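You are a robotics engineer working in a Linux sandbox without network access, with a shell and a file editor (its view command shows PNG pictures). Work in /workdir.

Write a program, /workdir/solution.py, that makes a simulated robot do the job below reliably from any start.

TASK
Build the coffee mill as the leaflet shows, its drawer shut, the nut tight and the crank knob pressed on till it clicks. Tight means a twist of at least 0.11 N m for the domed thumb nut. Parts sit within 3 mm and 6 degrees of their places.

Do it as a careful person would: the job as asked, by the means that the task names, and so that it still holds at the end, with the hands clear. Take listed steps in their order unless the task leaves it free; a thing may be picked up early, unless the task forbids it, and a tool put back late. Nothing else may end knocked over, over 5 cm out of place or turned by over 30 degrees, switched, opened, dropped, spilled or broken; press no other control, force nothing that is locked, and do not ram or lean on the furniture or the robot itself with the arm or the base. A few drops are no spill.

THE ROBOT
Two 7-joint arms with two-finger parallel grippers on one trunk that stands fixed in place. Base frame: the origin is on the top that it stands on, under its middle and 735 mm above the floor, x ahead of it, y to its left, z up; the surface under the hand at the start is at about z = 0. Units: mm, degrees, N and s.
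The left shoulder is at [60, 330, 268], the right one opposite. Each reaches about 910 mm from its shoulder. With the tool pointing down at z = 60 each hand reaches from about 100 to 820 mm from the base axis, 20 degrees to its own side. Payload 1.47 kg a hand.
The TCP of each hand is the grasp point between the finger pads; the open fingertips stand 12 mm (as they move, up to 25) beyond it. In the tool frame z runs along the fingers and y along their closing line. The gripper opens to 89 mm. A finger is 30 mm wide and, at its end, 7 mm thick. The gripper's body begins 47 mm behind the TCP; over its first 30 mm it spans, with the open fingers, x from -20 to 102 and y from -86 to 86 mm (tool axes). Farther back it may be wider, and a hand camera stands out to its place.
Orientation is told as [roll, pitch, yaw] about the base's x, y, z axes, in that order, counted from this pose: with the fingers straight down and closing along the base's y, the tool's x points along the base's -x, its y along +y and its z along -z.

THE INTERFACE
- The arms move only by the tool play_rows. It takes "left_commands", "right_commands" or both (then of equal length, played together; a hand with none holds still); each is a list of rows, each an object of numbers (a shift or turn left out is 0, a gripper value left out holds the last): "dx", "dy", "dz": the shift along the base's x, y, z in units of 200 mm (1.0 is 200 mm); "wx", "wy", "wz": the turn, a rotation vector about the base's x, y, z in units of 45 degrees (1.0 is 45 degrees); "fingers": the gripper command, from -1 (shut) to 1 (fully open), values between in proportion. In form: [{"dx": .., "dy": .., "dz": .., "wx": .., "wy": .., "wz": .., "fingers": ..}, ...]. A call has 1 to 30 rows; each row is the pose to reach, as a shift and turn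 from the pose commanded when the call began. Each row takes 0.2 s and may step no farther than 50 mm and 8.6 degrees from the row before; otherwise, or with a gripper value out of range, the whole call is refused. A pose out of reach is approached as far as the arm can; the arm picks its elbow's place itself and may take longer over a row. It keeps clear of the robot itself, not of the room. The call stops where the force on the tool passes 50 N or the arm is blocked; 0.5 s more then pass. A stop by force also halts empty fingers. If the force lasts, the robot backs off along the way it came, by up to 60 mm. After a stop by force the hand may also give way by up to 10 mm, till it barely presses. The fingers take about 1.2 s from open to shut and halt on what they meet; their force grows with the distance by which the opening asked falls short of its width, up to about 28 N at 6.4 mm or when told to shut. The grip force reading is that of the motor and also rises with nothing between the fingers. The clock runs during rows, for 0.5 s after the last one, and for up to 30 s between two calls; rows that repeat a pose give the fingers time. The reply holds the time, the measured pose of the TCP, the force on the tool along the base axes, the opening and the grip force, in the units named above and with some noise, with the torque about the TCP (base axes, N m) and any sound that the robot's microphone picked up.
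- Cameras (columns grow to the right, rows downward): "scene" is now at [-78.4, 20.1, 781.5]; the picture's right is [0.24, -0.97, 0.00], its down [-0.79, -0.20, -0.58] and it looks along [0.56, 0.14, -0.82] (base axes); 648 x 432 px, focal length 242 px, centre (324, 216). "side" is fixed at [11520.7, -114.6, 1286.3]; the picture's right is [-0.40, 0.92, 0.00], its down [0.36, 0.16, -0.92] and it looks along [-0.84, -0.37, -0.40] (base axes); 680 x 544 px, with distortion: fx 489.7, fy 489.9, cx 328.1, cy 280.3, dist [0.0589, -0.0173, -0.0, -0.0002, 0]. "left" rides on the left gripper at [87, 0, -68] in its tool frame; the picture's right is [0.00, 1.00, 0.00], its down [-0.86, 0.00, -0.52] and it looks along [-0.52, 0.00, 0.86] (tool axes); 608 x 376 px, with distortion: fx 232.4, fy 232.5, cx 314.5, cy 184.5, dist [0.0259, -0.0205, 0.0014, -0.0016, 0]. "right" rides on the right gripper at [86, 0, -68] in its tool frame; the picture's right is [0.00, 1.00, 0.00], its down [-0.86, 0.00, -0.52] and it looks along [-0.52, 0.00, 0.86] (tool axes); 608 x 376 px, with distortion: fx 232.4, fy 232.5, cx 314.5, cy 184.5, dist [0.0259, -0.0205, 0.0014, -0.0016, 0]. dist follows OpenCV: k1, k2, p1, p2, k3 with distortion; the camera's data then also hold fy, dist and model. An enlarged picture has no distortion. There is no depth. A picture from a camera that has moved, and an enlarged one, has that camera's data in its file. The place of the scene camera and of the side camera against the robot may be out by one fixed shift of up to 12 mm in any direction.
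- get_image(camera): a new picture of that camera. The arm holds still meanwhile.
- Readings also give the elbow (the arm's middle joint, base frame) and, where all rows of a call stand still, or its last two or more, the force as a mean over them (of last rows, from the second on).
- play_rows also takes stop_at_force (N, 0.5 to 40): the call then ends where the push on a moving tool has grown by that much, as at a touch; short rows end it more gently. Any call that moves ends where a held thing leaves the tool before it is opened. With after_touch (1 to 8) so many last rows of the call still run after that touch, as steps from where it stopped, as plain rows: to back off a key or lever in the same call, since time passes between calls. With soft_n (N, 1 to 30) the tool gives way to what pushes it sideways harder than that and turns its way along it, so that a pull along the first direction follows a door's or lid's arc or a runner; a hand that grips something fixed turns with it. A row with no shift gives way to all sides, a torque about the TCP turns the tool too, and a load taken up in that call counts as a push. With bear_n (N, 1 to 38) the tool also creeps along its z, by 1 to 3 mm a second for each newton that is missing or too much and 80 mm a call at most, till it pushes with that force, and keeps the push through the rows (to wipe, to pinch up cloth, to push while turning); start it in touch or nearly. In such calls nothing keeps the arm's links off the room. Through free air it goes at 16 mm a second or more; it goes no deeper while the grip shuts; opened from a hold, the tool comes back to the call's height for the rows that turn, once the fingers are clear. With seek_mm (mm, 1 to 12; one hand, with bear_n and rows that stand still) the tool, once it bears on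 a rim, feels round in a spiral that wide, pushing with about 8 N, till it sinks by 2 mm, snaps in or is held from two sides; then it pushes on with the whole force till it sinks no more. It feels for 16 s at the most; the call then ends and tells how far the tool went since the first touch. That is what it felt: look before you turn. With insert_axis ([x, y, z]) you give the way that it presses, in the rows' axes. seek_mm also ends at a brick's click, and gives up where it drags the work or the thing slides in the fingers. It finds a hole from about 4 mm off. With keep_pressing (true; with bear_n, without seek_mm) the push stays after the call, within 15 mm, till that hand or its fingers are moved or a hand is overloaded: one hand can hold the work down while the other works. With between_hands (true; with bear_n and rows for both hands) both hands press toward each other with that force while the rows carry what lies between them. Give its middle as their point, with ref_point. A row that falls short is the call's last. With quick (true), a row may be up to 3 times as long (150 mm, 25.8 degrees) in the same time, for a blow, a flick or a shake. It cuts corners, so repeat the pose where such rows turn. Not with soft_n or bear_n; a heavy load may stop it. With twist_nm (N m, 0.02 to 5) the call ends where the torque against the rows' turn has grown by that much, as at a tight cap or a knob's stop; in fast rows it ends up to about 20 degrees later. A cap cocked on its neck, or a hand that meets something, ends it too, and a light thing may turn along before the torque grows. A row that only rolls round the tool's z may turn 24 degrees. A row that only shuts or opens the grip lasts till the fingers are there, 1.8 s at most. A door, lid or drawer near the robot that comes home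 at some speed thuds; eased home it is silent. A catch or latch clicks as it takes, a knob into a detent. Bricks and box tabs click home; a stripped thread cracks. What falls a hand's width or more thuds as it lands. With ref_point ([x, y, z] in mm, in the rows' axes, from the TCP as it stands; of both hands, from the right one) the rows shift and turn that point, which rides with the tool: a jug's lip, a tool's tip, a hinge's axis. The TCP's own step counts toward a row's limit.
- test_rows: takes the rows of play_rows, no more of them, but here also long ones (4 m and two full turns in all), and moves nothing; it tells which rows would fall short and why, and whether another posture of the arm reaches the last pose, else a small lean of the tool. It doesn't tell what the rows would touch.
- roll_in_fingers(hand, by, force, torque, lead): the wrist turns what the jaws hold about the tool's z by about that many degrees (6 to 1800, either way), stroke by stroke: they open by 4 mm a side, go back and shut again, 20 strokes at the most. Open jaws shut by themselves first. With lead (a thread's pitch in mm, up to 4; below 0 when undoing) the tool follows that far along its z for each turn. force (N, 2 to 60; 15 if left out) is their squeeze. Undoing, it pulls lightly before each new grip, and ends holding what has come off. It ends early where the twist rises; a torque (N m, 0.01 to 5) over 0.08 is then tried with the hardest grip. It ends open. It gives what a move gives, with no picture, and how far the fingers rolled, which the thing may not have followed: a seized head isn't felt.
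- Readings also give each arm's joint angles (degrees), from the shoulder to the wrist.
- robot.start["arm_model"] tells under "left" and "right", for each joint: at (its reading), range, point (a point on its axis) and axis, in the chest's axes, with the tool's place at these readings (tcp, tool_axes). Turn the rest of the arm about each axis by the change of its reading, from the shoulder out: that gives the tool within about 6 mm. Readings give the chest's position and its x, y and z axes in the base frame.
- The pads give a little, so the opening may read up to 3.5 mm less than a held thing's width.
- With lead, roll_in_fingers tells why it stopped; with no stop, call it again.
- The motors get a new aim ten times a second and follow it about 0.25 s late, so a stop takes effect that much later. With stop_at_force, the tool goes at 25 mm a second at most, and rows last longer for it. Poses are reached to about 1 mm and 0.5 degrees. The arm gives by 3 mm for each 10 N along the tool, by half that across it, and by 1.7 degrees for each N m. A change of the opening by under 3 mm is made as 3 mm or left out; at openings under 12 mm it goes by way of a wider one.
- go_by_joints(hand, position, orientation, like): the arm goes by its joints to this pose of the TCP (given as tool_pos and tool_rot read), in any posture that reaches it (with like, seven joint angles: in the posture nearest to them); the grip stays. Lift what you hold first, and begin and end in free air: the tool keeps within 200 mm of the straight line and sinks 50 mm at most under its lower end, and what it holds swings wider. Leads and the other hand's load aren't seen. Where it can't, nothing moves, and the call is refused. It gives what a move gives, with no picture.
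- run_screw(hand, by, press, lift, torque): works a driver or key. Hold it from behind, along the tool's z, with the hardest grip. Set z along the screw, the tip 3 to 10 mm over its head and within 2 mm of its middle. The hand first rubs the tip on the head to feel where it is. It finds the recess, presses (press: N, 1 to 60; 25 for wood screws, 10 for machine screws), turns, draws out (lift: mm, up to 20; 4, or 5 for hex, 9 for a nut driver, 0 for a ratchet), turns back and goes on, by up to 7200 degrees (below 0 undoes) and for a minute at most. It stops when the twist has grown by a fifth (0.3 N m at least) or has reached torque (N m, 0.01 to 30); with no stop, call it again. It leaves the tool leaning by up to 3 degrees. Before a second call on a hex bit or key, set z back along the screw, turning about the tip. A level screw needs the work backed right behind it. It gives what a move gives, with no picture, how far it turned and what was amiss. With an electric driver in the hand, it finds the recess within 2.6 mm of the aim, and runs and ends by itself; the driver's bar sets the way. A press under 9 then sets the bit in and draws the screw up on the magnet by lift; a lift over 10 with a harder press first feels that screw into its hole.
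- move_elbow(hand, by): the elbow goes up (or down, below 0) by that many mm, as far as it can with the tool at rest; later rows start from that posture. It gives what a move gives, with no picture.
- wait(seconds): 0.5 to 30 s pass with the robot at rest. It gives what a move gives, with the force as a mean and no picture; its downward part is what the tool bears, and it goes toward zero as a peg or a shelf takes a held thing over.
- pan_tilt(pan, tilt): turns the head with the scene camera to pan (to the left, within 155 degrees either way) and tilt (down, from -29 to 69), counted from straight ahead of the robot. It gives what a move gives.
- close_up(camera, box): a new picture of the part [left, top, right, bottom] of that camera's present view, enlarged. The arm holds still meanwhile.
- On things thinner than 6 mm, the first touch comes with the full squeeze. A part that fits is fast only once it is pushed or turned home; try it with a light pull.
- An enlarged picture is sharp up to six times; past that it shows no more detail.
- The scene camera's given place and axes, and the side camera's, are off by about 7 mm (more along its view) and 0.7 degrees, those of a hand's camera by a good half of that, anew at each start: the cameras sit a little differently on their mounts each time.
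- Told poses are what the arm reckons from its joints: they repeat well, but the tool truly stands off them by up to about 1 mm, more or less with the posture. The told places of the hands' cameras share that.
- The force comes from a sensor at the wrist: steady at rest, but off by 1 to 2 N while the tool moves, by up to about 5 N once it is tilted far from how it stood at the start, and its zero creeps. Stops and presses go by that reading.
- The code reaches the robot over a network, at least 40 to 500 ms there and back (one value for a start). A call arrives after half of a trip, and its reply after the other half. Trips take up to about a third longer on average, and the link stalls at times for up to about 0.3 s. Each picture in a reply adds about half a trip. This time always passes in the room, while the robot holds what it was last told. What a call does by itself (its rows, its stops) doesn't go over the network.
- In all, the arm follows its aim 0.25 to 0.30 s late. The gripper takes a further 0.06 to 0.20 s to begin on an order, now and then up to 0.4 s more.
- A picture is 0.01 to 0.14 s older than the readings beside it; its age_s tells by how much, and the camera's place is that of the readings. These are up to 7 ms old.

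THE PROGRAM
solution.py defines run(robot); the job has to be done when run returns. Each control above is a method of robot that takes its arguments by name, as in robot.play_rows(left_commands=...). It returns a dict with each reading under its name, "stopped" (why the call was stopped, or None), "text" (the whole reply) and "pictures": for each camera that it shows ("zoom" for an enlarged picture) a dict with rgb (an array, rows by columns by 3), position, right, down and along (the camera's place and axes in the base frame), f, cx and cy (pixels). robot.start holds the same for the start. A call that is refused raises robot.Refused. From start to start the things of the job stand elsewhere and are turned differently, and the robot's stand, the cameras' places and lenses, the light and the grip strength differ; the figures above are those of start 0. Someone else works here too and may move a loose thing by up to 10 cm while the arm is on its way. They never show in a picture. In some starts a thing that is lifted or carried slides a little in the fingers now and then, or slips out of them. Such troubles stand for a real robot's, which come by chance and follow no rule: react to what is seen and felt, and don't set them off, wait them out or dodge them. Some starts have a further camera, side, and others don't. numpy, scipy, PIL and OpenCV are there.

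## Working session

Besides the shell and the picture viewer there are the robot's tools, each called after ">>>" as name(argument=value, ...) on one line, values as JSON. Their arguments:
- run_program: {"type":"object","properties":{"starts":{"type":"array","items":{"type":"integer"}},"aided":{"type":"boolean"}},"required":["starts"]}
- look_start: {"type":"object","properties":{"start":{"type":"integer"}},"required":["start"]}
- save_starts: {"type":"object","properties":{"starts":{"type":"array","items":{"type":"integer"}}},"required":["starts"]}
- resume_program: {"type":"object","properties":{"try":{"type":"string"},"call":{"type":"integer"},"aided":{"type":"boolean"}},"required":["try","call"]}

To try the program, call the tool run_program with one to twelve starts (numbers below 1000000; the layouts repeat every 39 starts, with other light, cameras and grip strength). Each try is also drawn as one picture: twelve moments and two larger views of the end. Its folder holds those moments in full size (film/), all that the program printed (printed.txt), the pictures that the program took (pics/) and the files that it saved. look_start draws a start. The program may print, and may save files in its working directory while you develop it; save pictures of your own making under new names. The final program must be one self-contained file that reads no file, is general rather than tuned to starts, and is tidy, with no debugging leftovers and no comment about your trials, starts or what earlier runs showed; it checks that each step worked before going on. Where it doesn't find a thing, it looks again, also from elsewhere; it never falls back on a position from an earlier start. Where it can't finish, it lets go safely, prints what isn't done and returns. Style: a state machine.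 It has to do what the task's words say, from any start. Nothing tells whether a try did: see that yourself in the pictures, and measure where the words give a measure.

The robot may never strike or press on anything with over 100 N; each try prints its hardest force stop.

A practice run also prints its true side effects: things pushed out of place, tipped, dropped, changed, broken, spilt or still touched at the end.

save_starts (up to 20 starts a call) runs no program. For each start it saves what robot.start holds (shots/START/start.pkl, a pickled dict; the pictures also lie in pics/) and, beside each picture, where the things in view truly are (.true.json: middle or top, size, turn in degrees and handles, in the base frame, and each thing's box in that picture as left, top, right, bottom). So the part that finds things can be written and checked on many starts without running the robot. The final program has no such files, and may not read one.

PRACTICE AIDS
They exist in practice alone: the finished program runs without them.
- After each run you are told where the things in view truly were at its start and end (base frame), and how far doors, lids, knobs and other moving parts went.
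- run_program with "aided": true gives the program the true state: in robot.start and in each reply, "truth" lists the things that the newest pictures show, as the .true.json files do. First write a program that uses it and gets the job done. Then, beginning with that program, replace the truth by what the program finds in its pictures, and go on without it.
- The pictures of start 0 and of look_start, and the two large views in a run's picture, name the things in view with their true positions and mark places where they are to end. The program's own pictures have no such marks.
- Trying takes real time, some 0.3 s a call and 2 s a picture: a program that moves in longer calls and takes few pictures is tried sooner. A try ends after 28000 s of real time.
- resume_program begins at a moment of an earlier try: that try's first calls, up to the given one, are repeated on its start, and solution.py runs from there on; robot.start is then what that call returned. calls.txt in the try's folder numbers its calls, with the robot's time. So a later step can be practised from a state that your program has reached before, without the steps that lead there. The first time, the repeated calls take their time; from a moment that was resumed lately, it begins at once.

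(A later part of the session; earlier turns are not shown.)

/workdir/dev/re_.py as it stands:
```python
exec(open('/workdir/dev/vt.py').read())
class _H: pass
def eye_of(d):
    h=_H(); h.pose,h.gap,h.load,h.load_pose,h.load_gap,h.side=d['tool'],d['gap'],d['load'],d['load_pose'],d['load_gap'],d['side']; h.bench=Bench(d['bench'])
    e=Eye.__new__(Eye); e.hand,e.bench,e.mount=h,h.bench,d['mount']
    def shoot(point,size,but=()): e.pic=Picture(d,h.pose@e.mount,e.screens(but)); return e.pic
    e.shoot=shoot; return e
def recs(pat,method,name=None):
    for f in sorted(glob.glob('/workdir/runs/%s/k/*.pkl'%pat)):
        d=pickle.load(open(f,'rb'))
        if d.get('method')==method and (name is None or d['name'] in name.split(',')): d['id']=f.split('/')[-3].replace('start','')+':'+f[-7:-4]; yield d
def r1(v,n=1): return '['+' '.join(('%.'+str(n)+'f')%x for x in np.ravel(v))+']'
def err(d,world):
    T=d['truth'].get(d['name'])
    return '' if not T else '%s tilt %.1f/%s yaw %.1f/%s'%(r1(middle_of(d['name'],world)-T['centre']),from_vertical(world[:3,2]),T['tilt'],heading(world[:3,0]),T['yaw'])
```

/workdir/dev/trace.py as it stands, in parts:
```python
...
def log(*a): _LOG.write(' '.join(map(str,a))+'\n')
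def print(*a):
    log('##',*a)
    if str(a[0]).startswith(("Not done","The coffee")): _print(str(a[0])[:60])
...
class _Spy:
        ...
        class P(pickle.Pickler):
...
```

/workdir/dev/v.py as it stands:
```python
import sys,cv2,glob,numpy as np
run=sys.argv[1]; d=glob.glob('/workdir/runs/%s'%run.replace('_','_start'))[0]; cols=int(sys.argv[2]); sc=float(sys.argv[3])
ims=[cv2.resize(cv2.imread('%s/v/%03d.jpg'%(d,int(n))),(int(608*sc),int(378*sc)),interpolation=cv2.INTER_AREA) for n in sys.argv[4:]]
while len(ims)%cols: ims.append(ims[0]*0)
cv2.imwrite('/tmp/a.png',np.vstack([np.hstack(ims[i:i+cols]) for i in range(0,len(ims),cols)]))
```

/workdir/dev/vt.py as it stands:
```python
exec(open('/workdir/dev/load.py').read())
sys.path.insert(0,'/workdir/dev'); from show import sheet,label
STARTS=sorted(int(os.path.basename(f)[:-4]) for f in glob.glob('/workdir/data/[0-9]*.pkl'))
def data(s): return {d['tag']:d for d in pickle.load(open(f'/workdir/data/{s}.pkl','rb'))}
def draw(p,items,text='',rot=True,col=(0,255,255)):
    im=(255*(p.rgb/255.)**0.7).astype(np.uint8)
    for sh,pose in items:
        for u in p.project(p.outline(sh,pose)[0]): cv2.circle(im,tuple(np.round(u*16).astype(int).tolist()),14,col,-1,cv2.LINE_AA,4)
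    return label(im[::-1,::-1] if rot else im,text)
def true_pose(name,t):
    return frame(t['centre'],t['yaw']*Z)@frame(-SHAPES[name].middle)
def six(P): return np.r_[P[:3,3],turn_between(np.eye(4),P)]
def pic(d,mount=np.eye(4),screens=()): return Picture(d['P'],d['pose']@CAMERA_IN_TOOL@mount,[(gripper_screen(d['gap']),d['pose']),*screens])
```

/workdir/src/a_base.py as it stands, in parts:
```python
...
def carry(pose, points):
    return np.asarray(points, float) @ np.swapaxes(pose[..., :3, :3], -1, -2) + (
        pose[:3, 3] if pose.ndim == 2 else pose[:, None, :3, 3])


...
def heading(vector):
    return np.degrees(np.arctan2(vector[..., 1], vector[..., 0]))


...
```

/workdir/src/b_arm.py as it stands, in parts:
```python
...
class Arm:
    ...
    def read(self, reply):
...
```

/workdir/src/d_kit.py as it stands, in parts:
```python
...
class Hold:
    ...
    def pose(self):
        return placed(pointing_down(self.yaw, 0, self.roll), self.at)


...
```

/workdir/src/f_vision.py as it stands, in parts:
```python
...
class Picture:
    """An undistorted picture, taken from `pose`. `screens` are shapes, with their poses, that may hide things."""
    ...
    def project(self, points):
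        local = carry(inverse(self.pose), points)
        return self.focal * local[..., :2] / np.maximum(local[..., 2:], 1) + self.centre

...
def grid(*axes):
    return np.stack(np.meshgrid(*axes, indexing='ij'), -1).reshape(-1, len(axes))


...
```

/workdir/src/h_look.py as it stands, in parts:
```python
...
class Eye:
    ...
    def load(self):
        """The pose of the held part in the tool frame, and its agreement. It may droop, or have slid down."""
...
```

```bash
cd /workdir; awk '/Done: put on the setting/{f=1} /Done: put on the crank/{f=0} f' runs/037_start19/log.txt | cut -c1-170 | grep -v "^CHOOSE\| play5 \| play1 " | head -150
```

```text
## Done: put on the setting ring
PLAN setting ring call 276 t519 real 852 cpu 148
  plan crank final tilt -0>-0 lift 0.0 w 22.0 42.0 [] at [352 207 36] to [554 152 205]
PICK crank call 276 t519 real 854 cpu 149
    278 l go_b t527 [352.4 206.3 101.2] [-0 -0 155] F [0.4 -0.2 0.2] g 42.0 
  P55 loose crank 0.58 [347.8 206.3 9.0] y153.8 t0.0  | err [-2.8 4.3 -4.5] true y155.0 t32 0.7s
    282 l play14f t533 [348.0 205.9 36.2] [0 -0 154] F [0.2 0.1 0.2] g 42.0 
    285 l play5f t538 [347.8 206.2 55.9] [0 -0 154] F [0.0 0.2 -1.1] g 23.2 
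ALIGN crank call 285 t538 real 872 cpu 149
    286 l go_b t540 [464.0 159.8 236.4] [0 -0 174] F [0.2 0.2 -0.7] g 23.2 
  P56 load crank 0.63 [475.3 154.4 216.6] y177.0 t3.3 moved [-0.2 1.9 -0.7] [-0.0 3.3 0.0] | err [-3.8 3.5 -5.1] true y177.0 t29 1.8s
  P57 case case 0.91 [554.5 153.2 9.0] y-179.9 t0.0  | err [-0.5 0.5 0.0] true y-180.0 t0 0.6s
  P58 spindle spindle 0.80 [554.5 153.8 87.0] y-88.5 t0.6  | err [-1.2 0.4 0.5] true y178.0 t0 0.6s
    294 l go_b t549 [556.8 154.9 242.5] [-0 -4 -178] F [0.1 0.5 -0.7] g 23.2 
INSERT crank call 294 t549 real 893 cpu 153
    295 l play4f t550 [556.7 155.2 227.3] [-0 -4 -178] F [0.0 0.2 -0.7] g 23.2 
    297 l play13f t554 [556.8 153.7 218.5] [-0 -3 -178] F [0.3 -0.6 0.0] g 23.2 TOUCH
    300 l play10f t558 [555.8 154.4 219.0] [0 -3 -178] F [-0.2 -0.7 -0.1] g 22.8 TOUCH
    303 l play10f t562 [557.4 154.5 219.0] [0 -4 -178] F [-0.2 -0.1 0.0] g 22.8 TOUCH
    306 l play10f t566 [556.7 153.8 218.4] [0 -4 -178] F [-0.3 -0.5 -0.5] g 22.8 TOUCH
    309 l play10f t570 [557.3 155.0 219.3] [0 -4 -178] F [-0.1 -0.7 0.0] g 22.8 TOUCH
    312 l play10f t575 [555.0 154.3 214.1] [0 -4 -178] F [-0.3 0.1 0.4] g 22.8 TOUCH
    315 l play8f t579 [554.2 154.1 214.2] [0 -4 -178] F [-0.4 0.1 0.0] g 22.8 TOUCH
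    318 l play8f t583 [555.7 154.2 214.5] [0 -4 -178] F [-0.8 -0.1 0.6] g 22.8 TOUCH
    321 l play8f t587 [554.2 153.6 213.9] [0 -4 -178] F [-0.2 0.0 0.2] g 22.8 TOUCH
    324 l play8f t591 [554.9 155.0 214.2] [0 -4 -178] F [-0.4 -0.7 0.6] g 22.8 TOUCH
    327 l play8f t595 [552.8 154.3 214.3] [0 -4 -178] F [-0.1 -0.2 -0.1] g 22.8 TOUCH
    330 l play8f t599 [556.2 154.8 214.1] [0 -3 -178] F [-0.4 -0.6 0.2] g 22.8 TOUCH
    333 l play8f t603 [553.6 153.2 214.2] [0 -3 -178] F [-0.4 -0.1 0.3] g 22.8 TOUCH
    336 l play8f t607 [556.1 155.5 214.1] [0 -3 -178] F [-0.8 -0.6 0.4] g 22.8 TOUCH
    339 l play8f t611 [553.9 155.3 214.2] [0 -3 -178] F [-0.6 -0.7 0.5] g 22.8 TOUCH
    342 l play8f t616 [556.1 153.6 213.8] [0 -3 -178] F [-0.1 0.1 0.5] g 22.8 TOUCH
    345 l play8f t620 [551.9 154.3 214.0] [0 -3 -178] F [-0.5 -0.2 0.6] g 22.8 TOUCH
    348 l play8f t624 [557.7 154.6 214.1] [0 -3 -178] F [-1.1 -0.1 0.5] g 22.8 TOUCH
    351 l play8f t628 [554.8 152.6 213.8] [0 -3 -178] F [-0.2 0.3 0.4] g 22.8 TOUCH
    354 l play8f t632 [555.1 156.3 214.2] [0 -3 -178] F [0.0 -0.5 0.4] g 22.8 TOUCH
    357 l play8f t636 [551.8 153.5 213.7] [0 -3 -178] F [0.0 0.1 0.4] g 22.8 TOUCH
    360 l play8f t640 [552.6 155.5 214.0] [0 -3 -178] F [-0.2 -0.7 0.4] g 22.8 TOUCH
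## INSERT: the crank caught 10 mm before its place
RECOVER crank call 361 t641 real 1235 cpu 153
    362 l play2 t642 [556.3 155.2 242.3] [0 -3 -178] F [-0.1 0.5 -0.9] g 22.8 
ALIGN crank call 362 t642 real 1238 cpu 153
    363 l go_b t643 [476.4 152.1 242.2] [0 -3 -178] F [-0.1 0.2 -0.7] g 22.8 
  P59 load crank 0.62 [475.4 149.8 215.6] y-178.5 t0.5 moved [0.0 0.3 -0.1] [-0.0 0.4 0.0] | err [-4.3 2.8 -5.2] true y-178.0 t32 1.7s
  P60 case case 0.82 [554.9 153.4 9.0] y-179.8 t0.0  | err [-0.1 0.6 0.0] true y-180.0 t0 0.6s
  P61 spindle spindle 0.82 [554.9 154.2 87.0] y169.5 t0.7  | err [0.1 0.8 -0.5] true y168.0 t1 0.6s
    370 l go_b t651 [557.5 157.6 242.6] [0 -4 170] F [-0.3 0.2 -0.6] g 22.8 
INSERT crank call 370 t651 real 1256 cpu 157
    371 l play4f t653 [557.2 157.6 227.2] [0 -4 170] F [-0.1 0.6 -0.6] g 22.8 
    373 l play13f t656 [557.9 156.7 219.5] [0 -4 170] F [-0.3 -0.9 0.7] g 22.8 TOUCH
    376 l play11f t660 [556.5 156.4 219.2] [0 -4 170] F [-0.6 -0.2 -0.2] g 22.4 TOUCH
    379 l play10f t664 [558.5 156.9 220.3] [0 -4 170] F [0.0 1.2 1.5] g 8.0 TOUCH
## INSERT: the crank slipped out of the fingers
RECOVER crank call 379 t664 real 1284 cpu 157
CHECK crank call 381 t667 real 1288 cpu 157
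    383 l go_b t670 [516.4 236.6 318.9] [-0 -40 -90] F [0.3 0.3 0.1] g 41.6 
  P62 case case 0.92 [554.4 152.7 9.0] y-179.9 t0.0  | err [-0.6 -0.1 0.0] true y-180.0 t0 0.6s
  P63 seated crank 0.39 [551.9 151.2 180.2] y-167.5 t2.5  | err [135.2 -49.7 170.2] true y-26.0 t0 0.7s
    388 l go_b t676 [575.1 211.4 319.2] [0 -40 -135] F [-0.1 0.3 0.3] g 41.6 
  P64 case case 0.67 [556.0 154.0 9.0] y-179.4 t0.0  | err [1.0 1.2 0.0] true y-180.0 t0 0.6s
  P65 seated crank 0.31 [554.6 153.1 192.1] y-174.5 t11.6  | err [135.5 -42.6 174.6] true y-26.0 t0 0.7s
    393 l go_b t682 [458.4 212.9 318.1] [-0 -40 -45] F [0.0 0.2 0.1] g 41.6 
  P66 case case 0.77 [554.4 153.6 9.0] y-179.9 t0.0  | err [-0.6 0.8 0.0] true y-180.0 t0 0.6s
  P67 seated crank 0.44 [556.5 154.6 190.4] y178.4 t1.7  | err [139.2 -36.5 181.7] true y-26.0 t0 0.8s
## CHECK: the crank is not seen on the mill
RECOVER crank call 397 t682 real 1311 cpu 161
PLAN crank call 397 t682 real 1311 cpu 161
LOCATE crank call 397 t682 real 1311 cpu 161
    398 l go_b t690 [482.5 177.3 326.4] [0 20 165] F [-0.4 -0.1 0.0] g 41.6 
  P68 candidates crank 0.87 [378 194 22] t0 0.74 [381 191 22] t0 0.65 [375 188 20] t90 0.64 [588 395 11] t90 true [379.0, 192.0, 22.0] 0
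  P69 loose crank 0.88 [343.7 209.3 9.0] y-26.0 t0.1  | err [-0.6 0.4 -0.5] true y-26.0 t0 0.6s
  P70 loose crank 0.55 [419.1 171.6 9.0] y152.8 t0.0  | err [5.8 -2.8 -0.5] true y-26.0 t0 0.6s
  P71 loose crank 0.54 [411.5 179.3 20.0] y146.0 t90.0  | err [-6.4 -1.5 -2.0] true y-26.0 t0 0.6s
  P72 loose crank 0.34 [547.9 381.5 11.0] y0.9 t90.0  | err [207.2 202.6 -11.0] true y-26.0 t0 0.6s
    409 l go_b t716 [375.3 195.3 167.3] [0 -10 -45] F [-0.2 0.4 0.0] g 41.6 
  P74 loose crank 0.90 [343.3 209.5 9.0] y-26.1 t0.0  | err [-1.1 0.5 -0.5] true y-26.0 t0 0.6s
  P75 loose crank 0.81 [343.4 209.2 8.4] y-26.1 t1.0  | err [-1.0 0.5 -0.8] true y-26.0 t0 0.6s
  P76 loose crank 0.75 [344.7 207.1 5.0] y-25.5 t9.9  | err [-0.4 0.7 -0.2] true y-26.0 t0 0.6s
  P77 loose crank 0.52 [361.9 208.8 20.0] y-29.1 t90.0  | err [10.5 -12.9 -2.0] true y-26.0 t0 0.7s
  P78 loose crank 0.49 [345.5 210.6 20.0] y-30.5 t90.0  | err [6.1 9.8 -2.0] true y-26.0 t0 0.6s
PLAN crank call 421 t716 real 1371 cpu 184
  plan crank final tilt 10>10 lift 0.0 w 11.4 31.4 [] at [372 195 37] to [523 154 206]
PICK crank call 421 t716 real 1371 cpu 184
    423 l go_b t735 [382.2 190.2 141.2] [0 -10 154] F [-0.5 0.3 0.0] g 31.6 
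    424 l play2 t736 [381.8 190.7 100.7] [0 -10 154] F [0.0 0.4 0.2] g 31.6 
  P79 loose crank 0.89 [343.8 209.4 9.0] y-26.1 t0.0  | err [-0.6 0.5 -0.5] true y-26.0 t0 0.6s
    428 l play13f t742 [372.0 195.4 36.6] [0 -10 154] F [-0.1 0.7 -0.2] g 31.6 
    431 l play5f t747 [372.5 195.5 56.7] [0 -10 154] F [0.0 0.4 -0.8] g 12.8 
ALIGN crank call 431 t747 real 1387 cpu 185
    432 l play2 t749 [372.0 196.0 96.8] [0 -10 154] F [-0.1 0.6 -0.6] g 12.8 
    433 l go_b t752 [537.3 153.8 256.8] [-2 -2 54] F [-0.5 0.5 -1.0] g 12.8 
    434 l go_b t754 [621.8 143.5 243.5] [-0 -10 -10] F [-0.1 0.3 -0.8] g 12.8 
  P80 load crank 0.93 [653.4 138.1 216.0] y169.6 t0.2 moved [-0.1 0.0 -0.2] [-0.0 -0.0 -0.0] | err [-0.5 0.1 -0.6] true y170.0 t0 1.8s
  P81 case case 0.81 [554.1 153.2 9.0] y-179.8 t0.0  | err [-0.9 0.4 0.0] true y-180.0 t0 0.6s
  P82 spindle spindle 0.82 [555.3 153.1 87.0] y168.4 t0.3  | err [0.1 0.2 0.5] true y169.0 t0 0.6s
    441 l go_b t762 [523.0 159.8 243.4] [-0 -10 -12] F [0.0 0.3 -0.3] g 12.8 
INSERT crank call 441 t762 real 1411 cpu 189
    442 l play4f t764 [523.5 159.8 228.8] [-0 -10 -12] F [-0.5 0.4 -0.4] g 12.8 
    444 l play13f t769 [524.0 159.2 205.2] [-0 -10 -12] F [-0.3 0.5 0.3] g 12.8 TOUCH
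    445 l play8 t771 [522.7 153.7 205.7] [-0 -10 0] F [-0.1 0.9 0.3] g 12.8 
    447 l play3 t774 [511.5 153.4 269.2] [-0 -10 0] F [-0.1 0.2 0.3] g 31.2 
CHECK crank call 447 t774 real 1431 cpu 189
    448 l go_b t779 [515.8 236.4 318.9] [-0 -40 -90] F [0.1 0.7 0.0] g 31.2 
  P83 case case 0.91 [554.3 152.9 9.0] y-179.8 t0.0  | err [-0.7 0.1 0.0] true y-180.0 t0 0.6s
  P84 seated crank 0.93 [554.4 151.5 178.4] y174.5 t9.1  | err [-0.5 -0.8 -1.3] true y175.0 t10 0.7s
```

```bash
cd /workdir; cat > dev/st.py <<'EOF'
import sys,glob,re,collections
D=collections.defaultdict(list)
for f in sorted(sum([glob.glob('/workdir/runs/%s*/log.txt'%p) for p in sys.argv[1:]],[])):
    st=''; run=f.split('/')[-2].replace('start','')
    for l in open(f):
        if l[0].isupper(): st=l.split()[0]
        m=re.match(r'  P(\d+) (loose|load|seated|spindle|crank|case) ([a-z ]+) (-?\d\.\d\d)',l)
        if m and st!='LOCATE': D[m[2]+' '+m[3]].append((float(m[4]),run+':'+m[1]))
for k in sorted(D):
    v=sorted(D[k]); print('%-22s n%d med %.2f'%(k,len(v),v[len(v)//2][0]),*['%.2f(%s)'%x for x in v[:4]])
EOF
python3 dev/st.py 033 034 037; grep -h "loose crank\|load crank\|plan crank\|^## PICK\|plan drawer" runs/037_start10/log.txt runs/037_start27/log.txt runs/034_start3/log.txt runs/033_start1/log.txt | cut -c1-150
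```

```text
case case              n406 med 0.96 0.00(033_0:87) 0.65(033_1:76) 0.67(037_19:64) 0.70(033_0:91)
crank crank            n73 med 0.89 0.74(034_2:74) 0.76(037_6:99) 0.77(037_9:89) 0.78(037_10:65)
load cone              n14 med 0.97 0.89(034_2:22) 0.90(034_5:30) 0.94(033_5:31) 0.94(037_19:28)
load crank             n19 med 0.96 0.62(037_19:59) 0.63(037_19:56) 0.82(034_2:60) 0.84(034_2:58)
load drawer            n16 med 0.58 0.44(037_8:19) 0.53(037_6:21) 0.54(033_1:7) 0.57(033_2:16)
load hopper            n14 med 0.91 0.70(037_27:109) 0.89(034_2:33) 0.90(034_3:55) 0.90(034_5:41)
load knob              n14 med 0.95 0.85(037_8:86) 0.87(037_19:94) 0.89(037_6:98) 0.91(037_9:88)
load lid               n13 med 0.97 0.81(037_9:54) 0.82(037_10:37) 0.90(034_2:38) 0.94(037_14:66)
load nut               n13 med 0.98 0.94(037_19:86) 0.95(037_10:55) 0.96(034_2:65) 0.96(037_6:90)
load ring burr         n14 med 0.87 0.78(034_5:36) 0.81(037_10:27) 0.83(037_27:104) 0.84(037_9:44)
load setting ring      n13 med 0.87 0.85(037_10:43) 0.85(037_27:119) 0.86(034_5:70) 0.87(034_2:52)
load spindle           n15 med 0.87 0.84(033_1:18) 0.84(037_19:23) 0.84(037_9:23) 0.85(034_5:25)
loose cone             n27 med 0.91 0.77(033_1:22) 0.78(037_14:49) 0.85(037_10:20) 0.85(037_6:43)
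loose crank            n24 med 0.95 0.24(034_3:8) 0.58(037_19:55) 0.69(037_27:47) 0.73(037_27:48)
loose drawer           n18 med 0.76 0.25(033_0:6) 0.63(033_1:6) 0.66(037_27:72) 0.70(037_19:13)
loose hopper           n14 med 0.99 0.98(033_1:33) 0.98(033_5:41) 0.98(034_2:32) 0.98(037_4:39)
loose knob             n21 med 0.95 0.20(034_3:104) 0.79(037_9:87) 0.85(033_0:88) 0.88(037_10:62)
loose lid              n16 med 0.96 0.91(037_19:43) 0.93(034_2:37) 0.94(033_1:38) 0.94(037_4:44)
loose nut              n17 med 0.91 0.75(037_14:83) 0.80(037_4:62) 0.83(033_1:66) 0.84(034_5:81)
loose ring burr        n16 med 0.85 0.09(037_9:33) 0.81(037_27:103) 0.81(037_27:28) 0.82(037_8:38)
loose setting ring     n19 med 0.89 0.37(034_3:6) 0.85(034_2:51) 0.86(034_5:60) 0.87(033_2:6)
loose spindle          n15 med 0.84 0.72(037_19:22) 0.79(034_2:16) 0.79(037_14:44) 0.81(033_1:17)
seated cone            n14 med 0.99 0.94(034_5:34) 0.97(034_2:26) 0.97(037_9:32) 0.98(037_10:25)
seated crank           n16 med 0.95 0.31(037_19:65) 0.39(037_19:63) 0.44(037_19:67) 0.93(033_1:65)
seated drawer          n75 med 0.83 0.20(033_2:19) 0.21(033_2:23) 0.21(033_2:25) 0.21(033_2:27)
seated hopper          n14 med 0.81 0.77(034_2:36) 0.78(037_9:52) 0.79(033_0:46) 0.79(033_5:45)
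seated knob            n14 med 0.99 0.35(033_0:94) 0.89(033_1:79) 0.91(033_0:96) 0.96(037_19:97)
seated lid             n13 med 0.89 0.79(034_5:50) 0.83(037_6:64) 0.84(037_14:70) 0.84(037_9:58)
seated nut             n13 med 0.94 0.83(037_19:90) 0.91(037_4:67) 0.93(034_2:69) 0.93(037_8:82)
seated ring burr       n14 med 0.97 0.91(033_0:41) 0.95(037_14:59) 0.95(037_19:37) 0.96(037_27:107)
seated setting ring    n13 med 0.83 0.77(037_19:54) 0.80(033_1:49) 0.81(034_2:56) 0.82(033_0:58)
seated spindle         n15 med 0.82 0.78(034_9:26) 0.78(037_19:26) 0.78(037_9:26) 0.80(033_5:29)
spindle spindle        n72 med 0.91 0.00(034_2:59) 0.74(037_9:74) 0.75(037_6:92) 0.76(037_19:52)
  plan drawer final tilt 10>10 lift 55 w 59 79 [] at [459 -330 52] to [545 -241 64]
  plan crank final tilt -0>-0 lift 0.0 w 11.4 31.4 [] at [736 -250 36] to [511 -152 205]
  P48 loose crank 0.94 [765.9 -258.0 9.1] y166.6 t0.1  | err [-2.6 1.0 -4.5] true y167.0 t5 0.6s
  P49 load crank 0.90 [507.0 -138.1 218.3] y162.5 t1.4 moved [-1.4 0.2 -1.1] [0.0 1.3 -0.0] | err [-4.0 1.6 -4.1] true y163.0 t5 1.7s
  P7 loose crank 0.60 [691.3 -378.0 11.0] y-0.1 t89.9  | err [124.8 -36.5 -15.0] true y34.0 t32 0.6s
  P8 loose crank 0.65 [464.7 -378.2 11.0] y-179.8 t89.9  | err [-178.8 -36.9 -15.0] true y34.0 t32 0.6s
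  P9 loose crank 0.66 [437.6 -378.2 11.0] y-179.8 t89.9  | err [-205.9 -36.9 -15.0] true y34.0 t32 0.5s
  P10 loose crank 0.68 [482.7 -385.9 20.0] y0.2 t90.1  | err [-83.8 -19.2 -6.0] true y34.0 t32 0.6s
  P12 loose crank 0.35 [477.0 -381.9 9.0] y-4.2 t0.0  | err [-89.5 -30.7 -4.5] true y34.0 t32 0.7s
  P13 loose crank 0.45 [474.6 -380.7 14.5] y-3.1 t30.0  | err [-92.2 -35.1 -0.7] true y34.0 t32 0.7s
  P14 loose crank 0.35 [569.1 -382.1 14.5] y-178.7 t30.0  | err [-74.3 -35.3 -0.7] true y34.0 t32 0.7s
  P15 loose crank 0.39 [503.2 -380.0 20.0] y5.2 t90.0  | err [-62.2 -35.0 -6.0] true y34.0 t32 0.7s
  P16 loose crank 0.50 [482.2 -388.6 20.0] y-1.7 t90.0  | err [-83.9 -23.3 -6.0] true y34.0 t32 0.7s
  P18 loose crank 0.36 [466.7 -382.9 11.0] y-1.1 t90.0  | err [-100.0 -42.1 -15.0] true y34.0 t32 0.7s
  P19 loose crank 0.60 [572.0 -373.9 14.5] y35.6 t30.0  | err [-5.3 7.7 -0.7] true y34.0 t32 0.8s
  P20 loose crank 0.32 [683.4 -382.8 11.0] y-0.9 t90.0  | err [116.7 -41.9 -15.0] true y34.0 t32 0.7s
  P21 loose crank 0.39 [522.9 -382.7 11.0] y-178.5 t90.0  | err [-120.4 -42.2 -15.0] true y34.0 t32 0.7s
  P23 loose crank 0.59 [571.1 -372.2 9.0] y33.6 t0.0  | err [-1.8 3.2 -4.5] true y34.0 t32 0.7s
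  P24 loose crank 0.99 [569.2 -369.6 14.5] y34.2 t30.1  | err [-0.4 0.9 -0.7] true y34.0 t32 0.7s
  P25 loose crank 0.73 [571.8 -373.4 14.5] y34.6 t30.0  | err [-5.0 7.7 -0.7] true y34.0 t32 0.7s
  P26 loose crank 0.73 [567.5 -367.9 20.0] y34.5 t90.0  | err [1.4 -2.4 -6.0] true y34.0 t32 0.7s
  P27 loose crank 0.67 [572.3 -374.2 20.0] y34.6 t90.0  | err [-8.0 11.9 -6.0] true y34.0 t32 0.7s
  plan crank aside tilt -10>-10 lift 0.0 w 11.4 31.4 [] at [607 -361 39] to [307 -329 37]
  P47 loose crank 0.69 [565.8 -366.3 8.5] y34.4 t27.4  | err [-0.5 1.3 -5.9] true y32.0 t0 0.7s
## PICK: the crank lies otherwise than it seemed
  plan crank aside tilt 7>-20 lift 0.0 w 7.0 27.0 [] at [635 -324 37] to [346 -337 42]
  P48 loose crank 0.73 [565.0 -365.0 8.5] y33.9 t27.5  | err [-1.1 2.2 -5.9] true y32.0 t0 0.6s
## PICK: the fingers met something on their way in
  P50 loose crank 1.00 [570.1 -369.5 9.0] y32.0 t0.0  | err [0.8 1.0 -0.5] true y32.0 t0 0.6s
  P51 loose crank 0.52 [684.2 -378.1 11.0] y-0.1 t90.0  | err [120.7 -40.7 -11.0] true y32.0 t0 0.6s
  P52 loose crank 0.62 [446.3 -378.3 11.0] y-179.8 t90.0  | err [-194.2 -40.9 -11.0] true y32.0 t0 0.6s
  P53 loose crank 0.64 [474.5 -378.2 11.0] y-0.1 t90.0  | err [-88.9 -40.7 -11.0] true y32.0 t0 0.6s
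  P55 loose crank 0.91 [569.8 -369.7 9.0] y32.1 t0.0  | err [0.4 0.8 -0.5] true y32.0 t0 0.7s
  P56 loose crank 0.62 [568.7 -367.9 14.5] y31.3 t30.0  | err [2.9 -3.2 3.3] true y32.0 t0 0.6s
  P57 loose crank 0.84 [570.1 -370.3 14.5] y30.5 t30.0  | err [-1.9 4.6 3.3] true y32.0 t0 0.6s
  P58 loose crank 0.58 [565.2 -362.2 20.0] y28.7 t90.0  | err [3.0 -4.6 -2.0] true y32.0 t0 0.6s
  P59 loose crank 0.53 [572.4 -373.3 20.0] y34.1 t90.0  | err [-4.7 8.7 -2.0] true y32.0 t0 0.6s
  plan crank aside tilt 0>-0 lift 0.0 w 22.0 42.0 [] at [570 -370 36] to [344 -327 36]
  P60 loose crank 0.97 [570.1 -369.4 9.0] y32.0 t0.1  | err [0.8 1.0 -0.4] true y32.0 t0 0.5s
  P62 loose crank 0.97 [343.8 -327.8 9.0] y179.8 t0.0  | err [-0.8 0.3 -0.5] true y180.0 t0 0.7s
  P63 loose crank 0.61 [262.9 -327.8 9.0] y-0.0 t0.0  | err [-4.6 0.2 -0.5] true y180.0 t0 0.6s
  P64 loose crank 0.52 [367.5 -382.2 -10.8] y0.0 t82.1  | err [100.0 -66.6 -31.1] true y180.0 t0 0.6s
  P65 loose crank 0.44 [446.5 -387.6 11.0] y-179.5 t90.0  | err [102.1 -72.4 -11.0] true y180.0 t0 0.6s
  P67 loose crank 0.98 [344.2 -327.4 9.1] y179.9 t0.1  | err [-0.4 0.7 -0.5] true y180.0 t0 0.6s
  P68 loose crank 0.59 [265.9 -324.7 14.5] y0.1 t30.0  | err [-1.5 -2.8 3.3] true y180.0 t0 0.6s
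  P69 loose crank 0.84 [343.9 -326.9 9.8] y-180.0 t4.7  | err [-0.5 0.1 0.6] true y180.0 t0 0.6s
  P70 loose crank 0.52 [279.6 -325.7 20.0] y0.9 t90.0  | err [12.4 -9.6 -2.0] true y180.0 t0 0.6s
  P71 loose crank 0.39 [349.0 -323.7 20.0] y-177.1 t90.0  | err [5.1 -10.1 -2.0] true y180.0 t0 0.6s
  plan drawer final tilt -20>-20 lift 55 w 59 79 [] at [196 -186 52] to [545 -236 64]
  plan drawer final tilt -20>-20 lift 55 w 59 79 [] at [262 -125 52] to [545 -236 64]
  plan crank final tilt 10>10 lift 0.0 w 22.0 42.0 [] at [342 -327 37] to [543 -152 206]
  P124 loose crank 0.94 [343.9 -327.8 9.1] y179.7 t0.1  | err [-0.6 0.3 -0.4] true y180.0 t0 0.6s
  P125 load crank 0.98 [490.0 -126.9 215.9] y155.0 t0.2 moved [-0.2 -0.0 -0.4] [0.0 -0.3 0.0] | err [-0.9 1.4 -0.4] true y155.0 t0 1.7s
## PICK: the setting ring is not where it was seen
  plan crank aside tilt 0>-0 lift 0.0 w 22.0 42.0 [] at [563 -338 36] to [724 -328 36]
  P7 loose crank 0.85 [561.4 -337.4 11.7] y-140.0 t8.2  | err [-0.4 -0.3 -1.3] true y-140.0 t10 0.7s
## PICK: the crank lies otherwise than it seemed
  plan crank aside tilt 7>-0 lift 0.0 w 22.0 42.0 [] at [563 -334 39] to [724 -328 36]
  P8 loose crank 0.24 [559.0 -349.1 11.7] y-149.9 t8.2  | err [2.7 -67.7 6.7] true y-161.0 t0 0.7s
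## PICK: the crank is not where it was seen
  plan drawer final tilt -0>-0 lift 69 w 59 79 [] at [389 -259 53] to [545 -253 65]
  P80 loose crank 1.00 [560.0 -285.7 9.0] y-160.9 t0.1  | err [-0.4 0.7 -0.5] true y-161.0 t0 0.6s
  P81 loose crank 0.69 [630.7 -379.4 11.0] y-0.0 t89.9  | err [145.2 -92.9 -11.0] true y-161.0 t0 0.6s
  P82 loose crank 0.67 [479.3 -379.5 11.0] y0.0 t89.9  | err [-6.1 -93.0 -11.0] true y-161.0 t0 0.6s
  P83 loose crank 0.65 [328.8 -379.6 11.0] y0.1 t89.9  | err [-156.6 -93.0 -11.0] true y-161.0 t0 0.6s
  P85 loose crank 0.87 [560.0 -285.9 9.0] y-160.8 t0.0  | err [-0.4 0.4 -0.5] true y-161.0 t0 0.6s
  P86 loose crank 0.78 [559.9 -285.7 8.9] y-160.9 t2.3  | err [-0.4 0.2 -0.7] true y-161.0 t0 0.6s
  P87 loose crank 0.77 [559.9 -285.6 9.0] y-160.9 t2.5  | err [-0.4 0.2 -0.7] true y-161.0 t0 0.6s
  P88 loose crank 0.50 [483.6 -313.1 59.5] y20.0 t93.8  | err [-1.2 -13.1 26.9] true y-161.0 t0 0.6s
  P89 loose crank 0.53 [487.5 -320.5 58.5] y21.6 t88.6  | err [-6.0 4.1 28.8] true y-161.0 t0 0.6s
  plan crank final tilt 0>-0 lift 0.0 w 22.0 42.0 [] at [560 -286 36] to [545 -153 205]
  P90 loose crank 0.98 [559.5 -286.1 9.0] y-160.9 t0.0  | err [-0.9 0.3 -0.5] true y-161.0 t0 0.6s
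  P91 load crank 0.97 [471.1 -123.0 215.6] y157.8 t0.5 moved [-0.5 0.2 0.4] [-0.1 -0.2 0.1] | err [-1.5 0.6 -0.5] true y158.0 t0 1.7s
## PICK: the knob is not where it was seen
  plan drawer final tilt -30>-30 lift 55 w 59 69 [] at [573 285 54] to [557 235 66]
  plan crank final tilt 0>-0 lift 0.0 w 11.4 31.4 [] at [377 245 36] to [517 154 205]
  P50 loose crank 0.87 [412.8 230.0 12.6] y158.3 t4.7  | err [2.1 0.4 1.7] true y158.0 t5 0.5s
  P51 load crank 0.94 [516.3 151.8 215.6] y-173.6 t0.2 moved [0.2 0.2 -0.3] [0.0 -0.0 -0.0] | err [2.0 0.4 2.2] true y-173.0 t3 1.4s
  P54 load crank 0.96 [517.0 154.6 216.3] y-178.8 t1.6 moved [-0.0 -0.0 0.1] [0.0 1.5 0.0] | err [2.1 -0.3 2.7] true y-179.0 t1 1.4s
  P57 load crank 0.97 [515.4 152.3 215.9] y-175.0 t1.0 moved [0.1 -0.1 -0.1] [-0.0 0.8 0.0] | err [1.8 -0.1 2.7] true y-175.0 t0 1.5s
  plan crank final tilt -0>-0 lift 0.0 w 22.0 42.0 [] at [556 332 36] to [556 153 205]
  P60 loose crank 0.90 [554.5 332.0 9.1] y-175.7 t0.2  | err [0.1 1.2 -0.4] true y-176.0 t0 0.5s
  P61 load crank 0.97 [472.6 152.6 215.3] y-175.6 t0.4 moved [-0.1 0.1 0.1] [0.0 -0.4 -0.0] | err [0.2 0.6 0.0] true y-175.0 t0 1.3s
```

```bash
cd /workdir; python3 dev/v.py 037_19 2 0.9 55 56; awk '/^SURVEY/{f=1} /Done: put in the drawer/{f=0} f' runs/037_start27/log.txt | cut -c1-150 | grep -v "^CHOOSE\| play5 \| play1 \|loose crank\|^RECOVER" | head -70
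```

```text
SURVEY None call 12 t18 real 28 cpu 5
    13 r go_b t25 [221.6 -266.8 335.2] [0 20 -150] F [0.1 0.1 0.2] g 42.4 
    16 r go_b t29 [469.5 -247.6 335.2] [-0 20 -165] F [-0.1 -0.1 0.1] g 42.4 
    19 r go_b t32 [724.3 -246.7 334.6] [-0 20 -165] F [-0.2 -0.2 0.2] g 42.4 
  survey drawer [195 -198] spindle [385 -107] cone [351 -69] ring burr [495 -306] hopper [694 -139] lid [892 -115] setting ring [590 -331] nut [752 -2
PLAN None call 21 t32 real 180 cpu 43
LOCATE crank call 21 t32 real 180 cpu 43
    22 r go_b t66 [524.3 -351.4 325.9] [-0 20 180] F [0.1 0.0 0.1] g 42.4 
  P6 candidates crank 0.82 [740 -390 11] t90 0.81 [419 -391 11] t90 0.81 [398 -391 11] t90 0.78 [521 -373 20] t90 true [605.0, -354.0, 26.0] 32
    33 r go_b t93 [518.1 -370.3 166.5] [-0 -10 -30] F [0.1 0.3 0.1] g 42.4 
    46 r go_b t111 [469.3 -247.2 335.3] [0 20 -165] F [0.0 0.0 -0.1] g 42.4 
  P17 candidates crank 0.71 [500 -397 11] t90 0.71 [602 -346 25] t30 0.70 [716 -397 11] t90 0.68 [488 -397 11] t90 true [605.0, -354.0, 26.0] 32
    57 r go_b t142 [595.7 -343.8 170.8] [-0 -10 -30] F [-0.4 0.2 0.0] g 42.4 
PLAN crank call 69 t142 real 363 cpu 94
  plan ring burr aside tilt 0>-0 lift 0.0 w 40.0 60.0 [] at [495 -306 53] to [405 -267 53]
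PICK ring burr call 69 t142 real 381 cpu 107
    71 r go_b t174 [494.2 -306.1 117.5] [-0 0 180] F [-0.5 0.3 0.0] g 60.4 
  P28 loose ring burr 0.81 [493.7 -305.5 9.1] y1.8 t0.0  | err [-0.3 0.5 0.1] true y-165.0 t0 0.6s
    75 r play13f t180 [493.4 -305.8 52.5] [-0 0 -178] F [-0.2 0.1 0.0] g 60.4 
    78 r play5f t186 [493.3 -305.7 72.9] [-0 0 -178] F [-0.1 -0.1 -1.2] g 38.8 
SET_ASIDE ring burr call 78 t186 real 408 cpu 108
    79 r go_b t187 [405.2 -266.7 97.9] [0 -0 180] F [-0.2 0.2 -1.5] g 38.8 
    80 r play21f t192 [405.1 -267.3 52.9] [0 -0 180] F [-0.4 0.2 0.5] g 38.8 TOUCH
    82 r play3 t194 [404.9 -267.4 118.1] [0 -0 180] F [-0.3 0.2 0.1] g 60.4 
LOCATE ring burr call 82 t194 real 419 cpu 108
    83 r go_b t196 [328.5 -288.1 326.2] [0 20 -165] F [-0.1 0.2 0.1] g 60.4 
  P29 candidates ring burr 0.79 [407 -265 24] t180 0.77 [407 -268 24] t0 0.45 [407 -268 29] t90 0.41 [602 -394 20] t90 true [406.0, -268.0, 24.0] 0
  P30 loose ring burr 0.87 [406.8 -266.5 23.5] y-177.4 t178.5  | err [1.0 1.9 -15.5] true y-166.0 t0 0.6s
  P31 loose ring burr 0.93 [405.8 -266.8 9.0] y2.1 t0.1  | err [-0.3 1.2 -0.0] true y-166.0 t0 0.6s
  P32 loose ring burr 0.49 [403.2 -255.3 29.0] y105.9 t90.0  | err [1.6 -1.7 5.0] true y-166.0 t0 0.6s
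  P33 loose ring burr 0.33 [600.8 -409.4 20.2] y-94.8 t94.4  | err [193.4 -126.5 -4.9] true y-166.0 t0 0.6s
    94 r go_b t212 [413.1 -268.9 145.2] [0 -10 -15] F [-0.5 0.2 0.2] g 60.4 
  P35 loose ring burr 0.80 [405.7 -267.4 9.0] y1.7 t0.1  | err [-0.3 0.6 0.0] true y-166.0 t0 0.7s
  P36 loose ring burr 0.41 [402.2 -278.2 29.0] y84.6 t90.0  | err [-3.5 4.8 5.0] true y-166.0 t0 0.7s
  P37 loose ring burr 0.76 [409.0 -268.3 32.5] y-177.8 t179.0  | err [3.2 -0.4 -6.5] true y-166.0 t0 0.7s
PLAN ring burr call 102 t212 real 462 cpu 118
  plan setting ring aside tilt 0>-0 lift 0.0 w 34 54 [] at [585 -322 36] to [434 -327 36]
PICK setting ring call 102 t212 real 468 cpu 120
    104 r go_b t230 [585.1 -322.1 100.5] [-0 0 120] F [-0.3 0.4 0.2] g 54.4 
  P38 loose setting ring 0.91 [589.8 -329.9 9.0] y-1.8 t0.0  | err [-0.2 1.1 0.1] true y177.0 t0 0.5s
    108 r play14f t236 [584.5 -320.3 35.0] [-0 0 118] F [-0.3 0.4 0.1] g 54.4 
    111 r play7f t241 [584.4 -320.6 65.4] [-0 0 118] F [-0.3 0.3 -0.2] g 32.0 
SET_ASIDE setting ring call 111 t241 real 489 cpu 121
    112 r play2 t242 [553.4 -322.3 80.8] [-0 0 132] F [-0.2 0.2 -0.4] g 32.0 
    113 r go_b t244 [434.2 -326.8 81.0] [0 0 180] F [-0.3 0.4 -0.3] g 32.0 
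    114 r play21f t249 [434.2 -326.8 35.5] [0 0 180] F [-0.4 0.4 0.3] g 31.6 TOUCH
    116 r play3 t252 [433.6 -326.9 101.0] [0 0 180] F [-0.5 0.4 0.0] g 53.6 
LOCATE setting ring call 116 t252 real 505 cpu 121
    117 r go_b t253 [366.0 -327.2 326.3] [0 20 -180] F [-0.4 0.4 0.2] g 53.6 
  P39 candidates setting ring 0.98 [446 -328 13] t0 0.87 [434 -382 26] t90 0.87 [365 -382 26] t90 0.86 [425 -391 17] t90 true [446.0, -327.0, 13.0] 0
  P40 loose setting ring 1.00 [445.8 -326.9 9.0] y-1.2 t0.0  | err [-0.2 0.1 0.1] true y-115.0 t0 0.7s
  P41 loose setting ring 0.66 [437.3 -379.0 12.5] y-95.4 t82.2  | err [-8.7 -56.1 0.0] true y-115.0 t0 0.6s
  P42 loose setting ring 0.52 [378.8 -385.7 28.7] y-92.0 t80.0  | err [-67.2 -62.7 16.4] true y-115.0 t0 0.7s
  P43 loose setting ring 0.47 [421.2 -385.9 17.0] y-90.4 t90.0  | err [-24.8 -63.0 4.0] true y-115.0 t0 0.7s
    128 r go_b t270 [455.9 -320.8 127.2] [-0 -10 30] F [-0.4 0.5 -0.1] g 53.6 
  P45 loose setting ring 0.87 [446.5 -326.6 9.0] y-0.9 t0.1  | err [0.5 0.4 0.1] true y-115.0 t0 0.7s
  P46 loose setting ring 0.56 [449.1 -325.1 3.4] y-170.4 t119.5  | err [6.2 3.7 -11.6] true y-115.0 t0 0.7s
PLAN setting ring call 134 t270 real 541 cpu 130
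  plan crank aside tilt -10>-10 lift 0.0 w 11.4 31.4 [] at [607 -361 39] to [307 -329 37]
PICK crank call 134 t270 real 552 cpu 139
    136 r go_b t291 [615.7 -393.8 93.8] [-31 9 -151] F [-0.5 0.6 0.5] g 31.6 
## PICK: the crank lies otherwise than it seemed
PLAN crank call 138 t291 real 567 cpu 140
  plan crank aside tilt 7>-20 lift 0.0 w 7.0 27.0 [] at [635 -324 37] to [346 -337 42]
PICK crank call 138 t291 real 576 cpu 144
    140 r go_b t301 [644.6 -326.8 100.6] [5 -7 124] F [-0.6 0.2 0.3] g 26.8 
    144 r play13f t307 [635.6 -323.7 42.1] [5 -7 123] F [-0.6 0.4 1.1] g 26.8 TOUCH
## PICK: the fingers met something on their way in
    146 r play3 t310 [643.4 -326.5 100.9] [5 -7 123] F [-0.6 0.2 0.2] g 36.8 
PLAN crank call 146 t310 real 593 cpu 144
```

View /tmp/a.png

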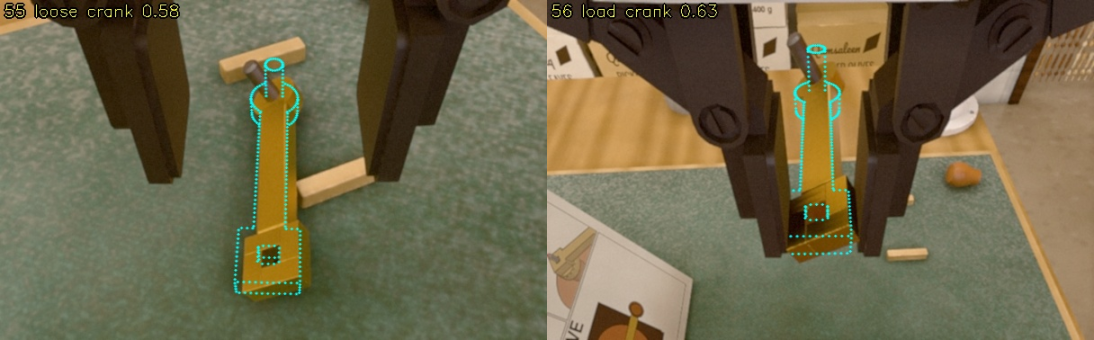

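```bash
cd /workdir; cat > /tmp/n.py <<'EOF'
exec(open('/workdir/dev/re_.py').read())
ims=[]
for f in ('037_start27/k/011','037_start27/k/012','037_start27/k/006','037_start27/k/003'):
    d=pickle.load(open('/workdir/runs/%s.pkl'%f,'rb')); p=Picture(d,d['tool']@d['mount']); B=d['bench']['board']
    im=cv2.resize((255*(p.rgb/255.)**0.7).astype(np.uint8),None,fx=1.2,fy=1.2)
    for (x,y,z),c in (((384,274,0),(255,0,0)),((384,274,5),(0,255,255)),((392,282,5),(0,0,255))):
        pts=np.vstack([grid(np.arange(-x,x,6),(-y,y),[z]),grid((-x,x),np.arange(-y,y,6),[z])])
        for u in (p.project(carry(B,pts))+.5)*1.2-.5:
            if abs(u).max()<2000: cv2.circle(im,tuple(np.round(u*16).astype(int).tolist()),20,c,-1,cv2.LINE_AA,4)
    ims.append(cv2.resize(im,(720,450))); print(p.pose[:3,3],B[:3,3],heading(B[:3,0]))
cv2.imwrite('/tmp/a.png',np.vstack([np.hstack(ims[:2]),np.hstack(ims[2:])])[...,::-1])
EOF
python3 /tmp/n.py
```

```text
[ 442.67 -327.5   215.07] [ 544.72 -106.93    9.  ] 0.13117342750985475
[ 442.57 -327.5   215.07] [ 544.72 -106.93    9.  ] 0.13117342750985475
[ 575.29 -350.83  411.3 ] [ 544.72 -106.93    9.  ] 0.13117342750985475
[ 265.46 -240.59  420.21] [ 544.72 -106.93    9.  ] 0.13117342750985475
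```

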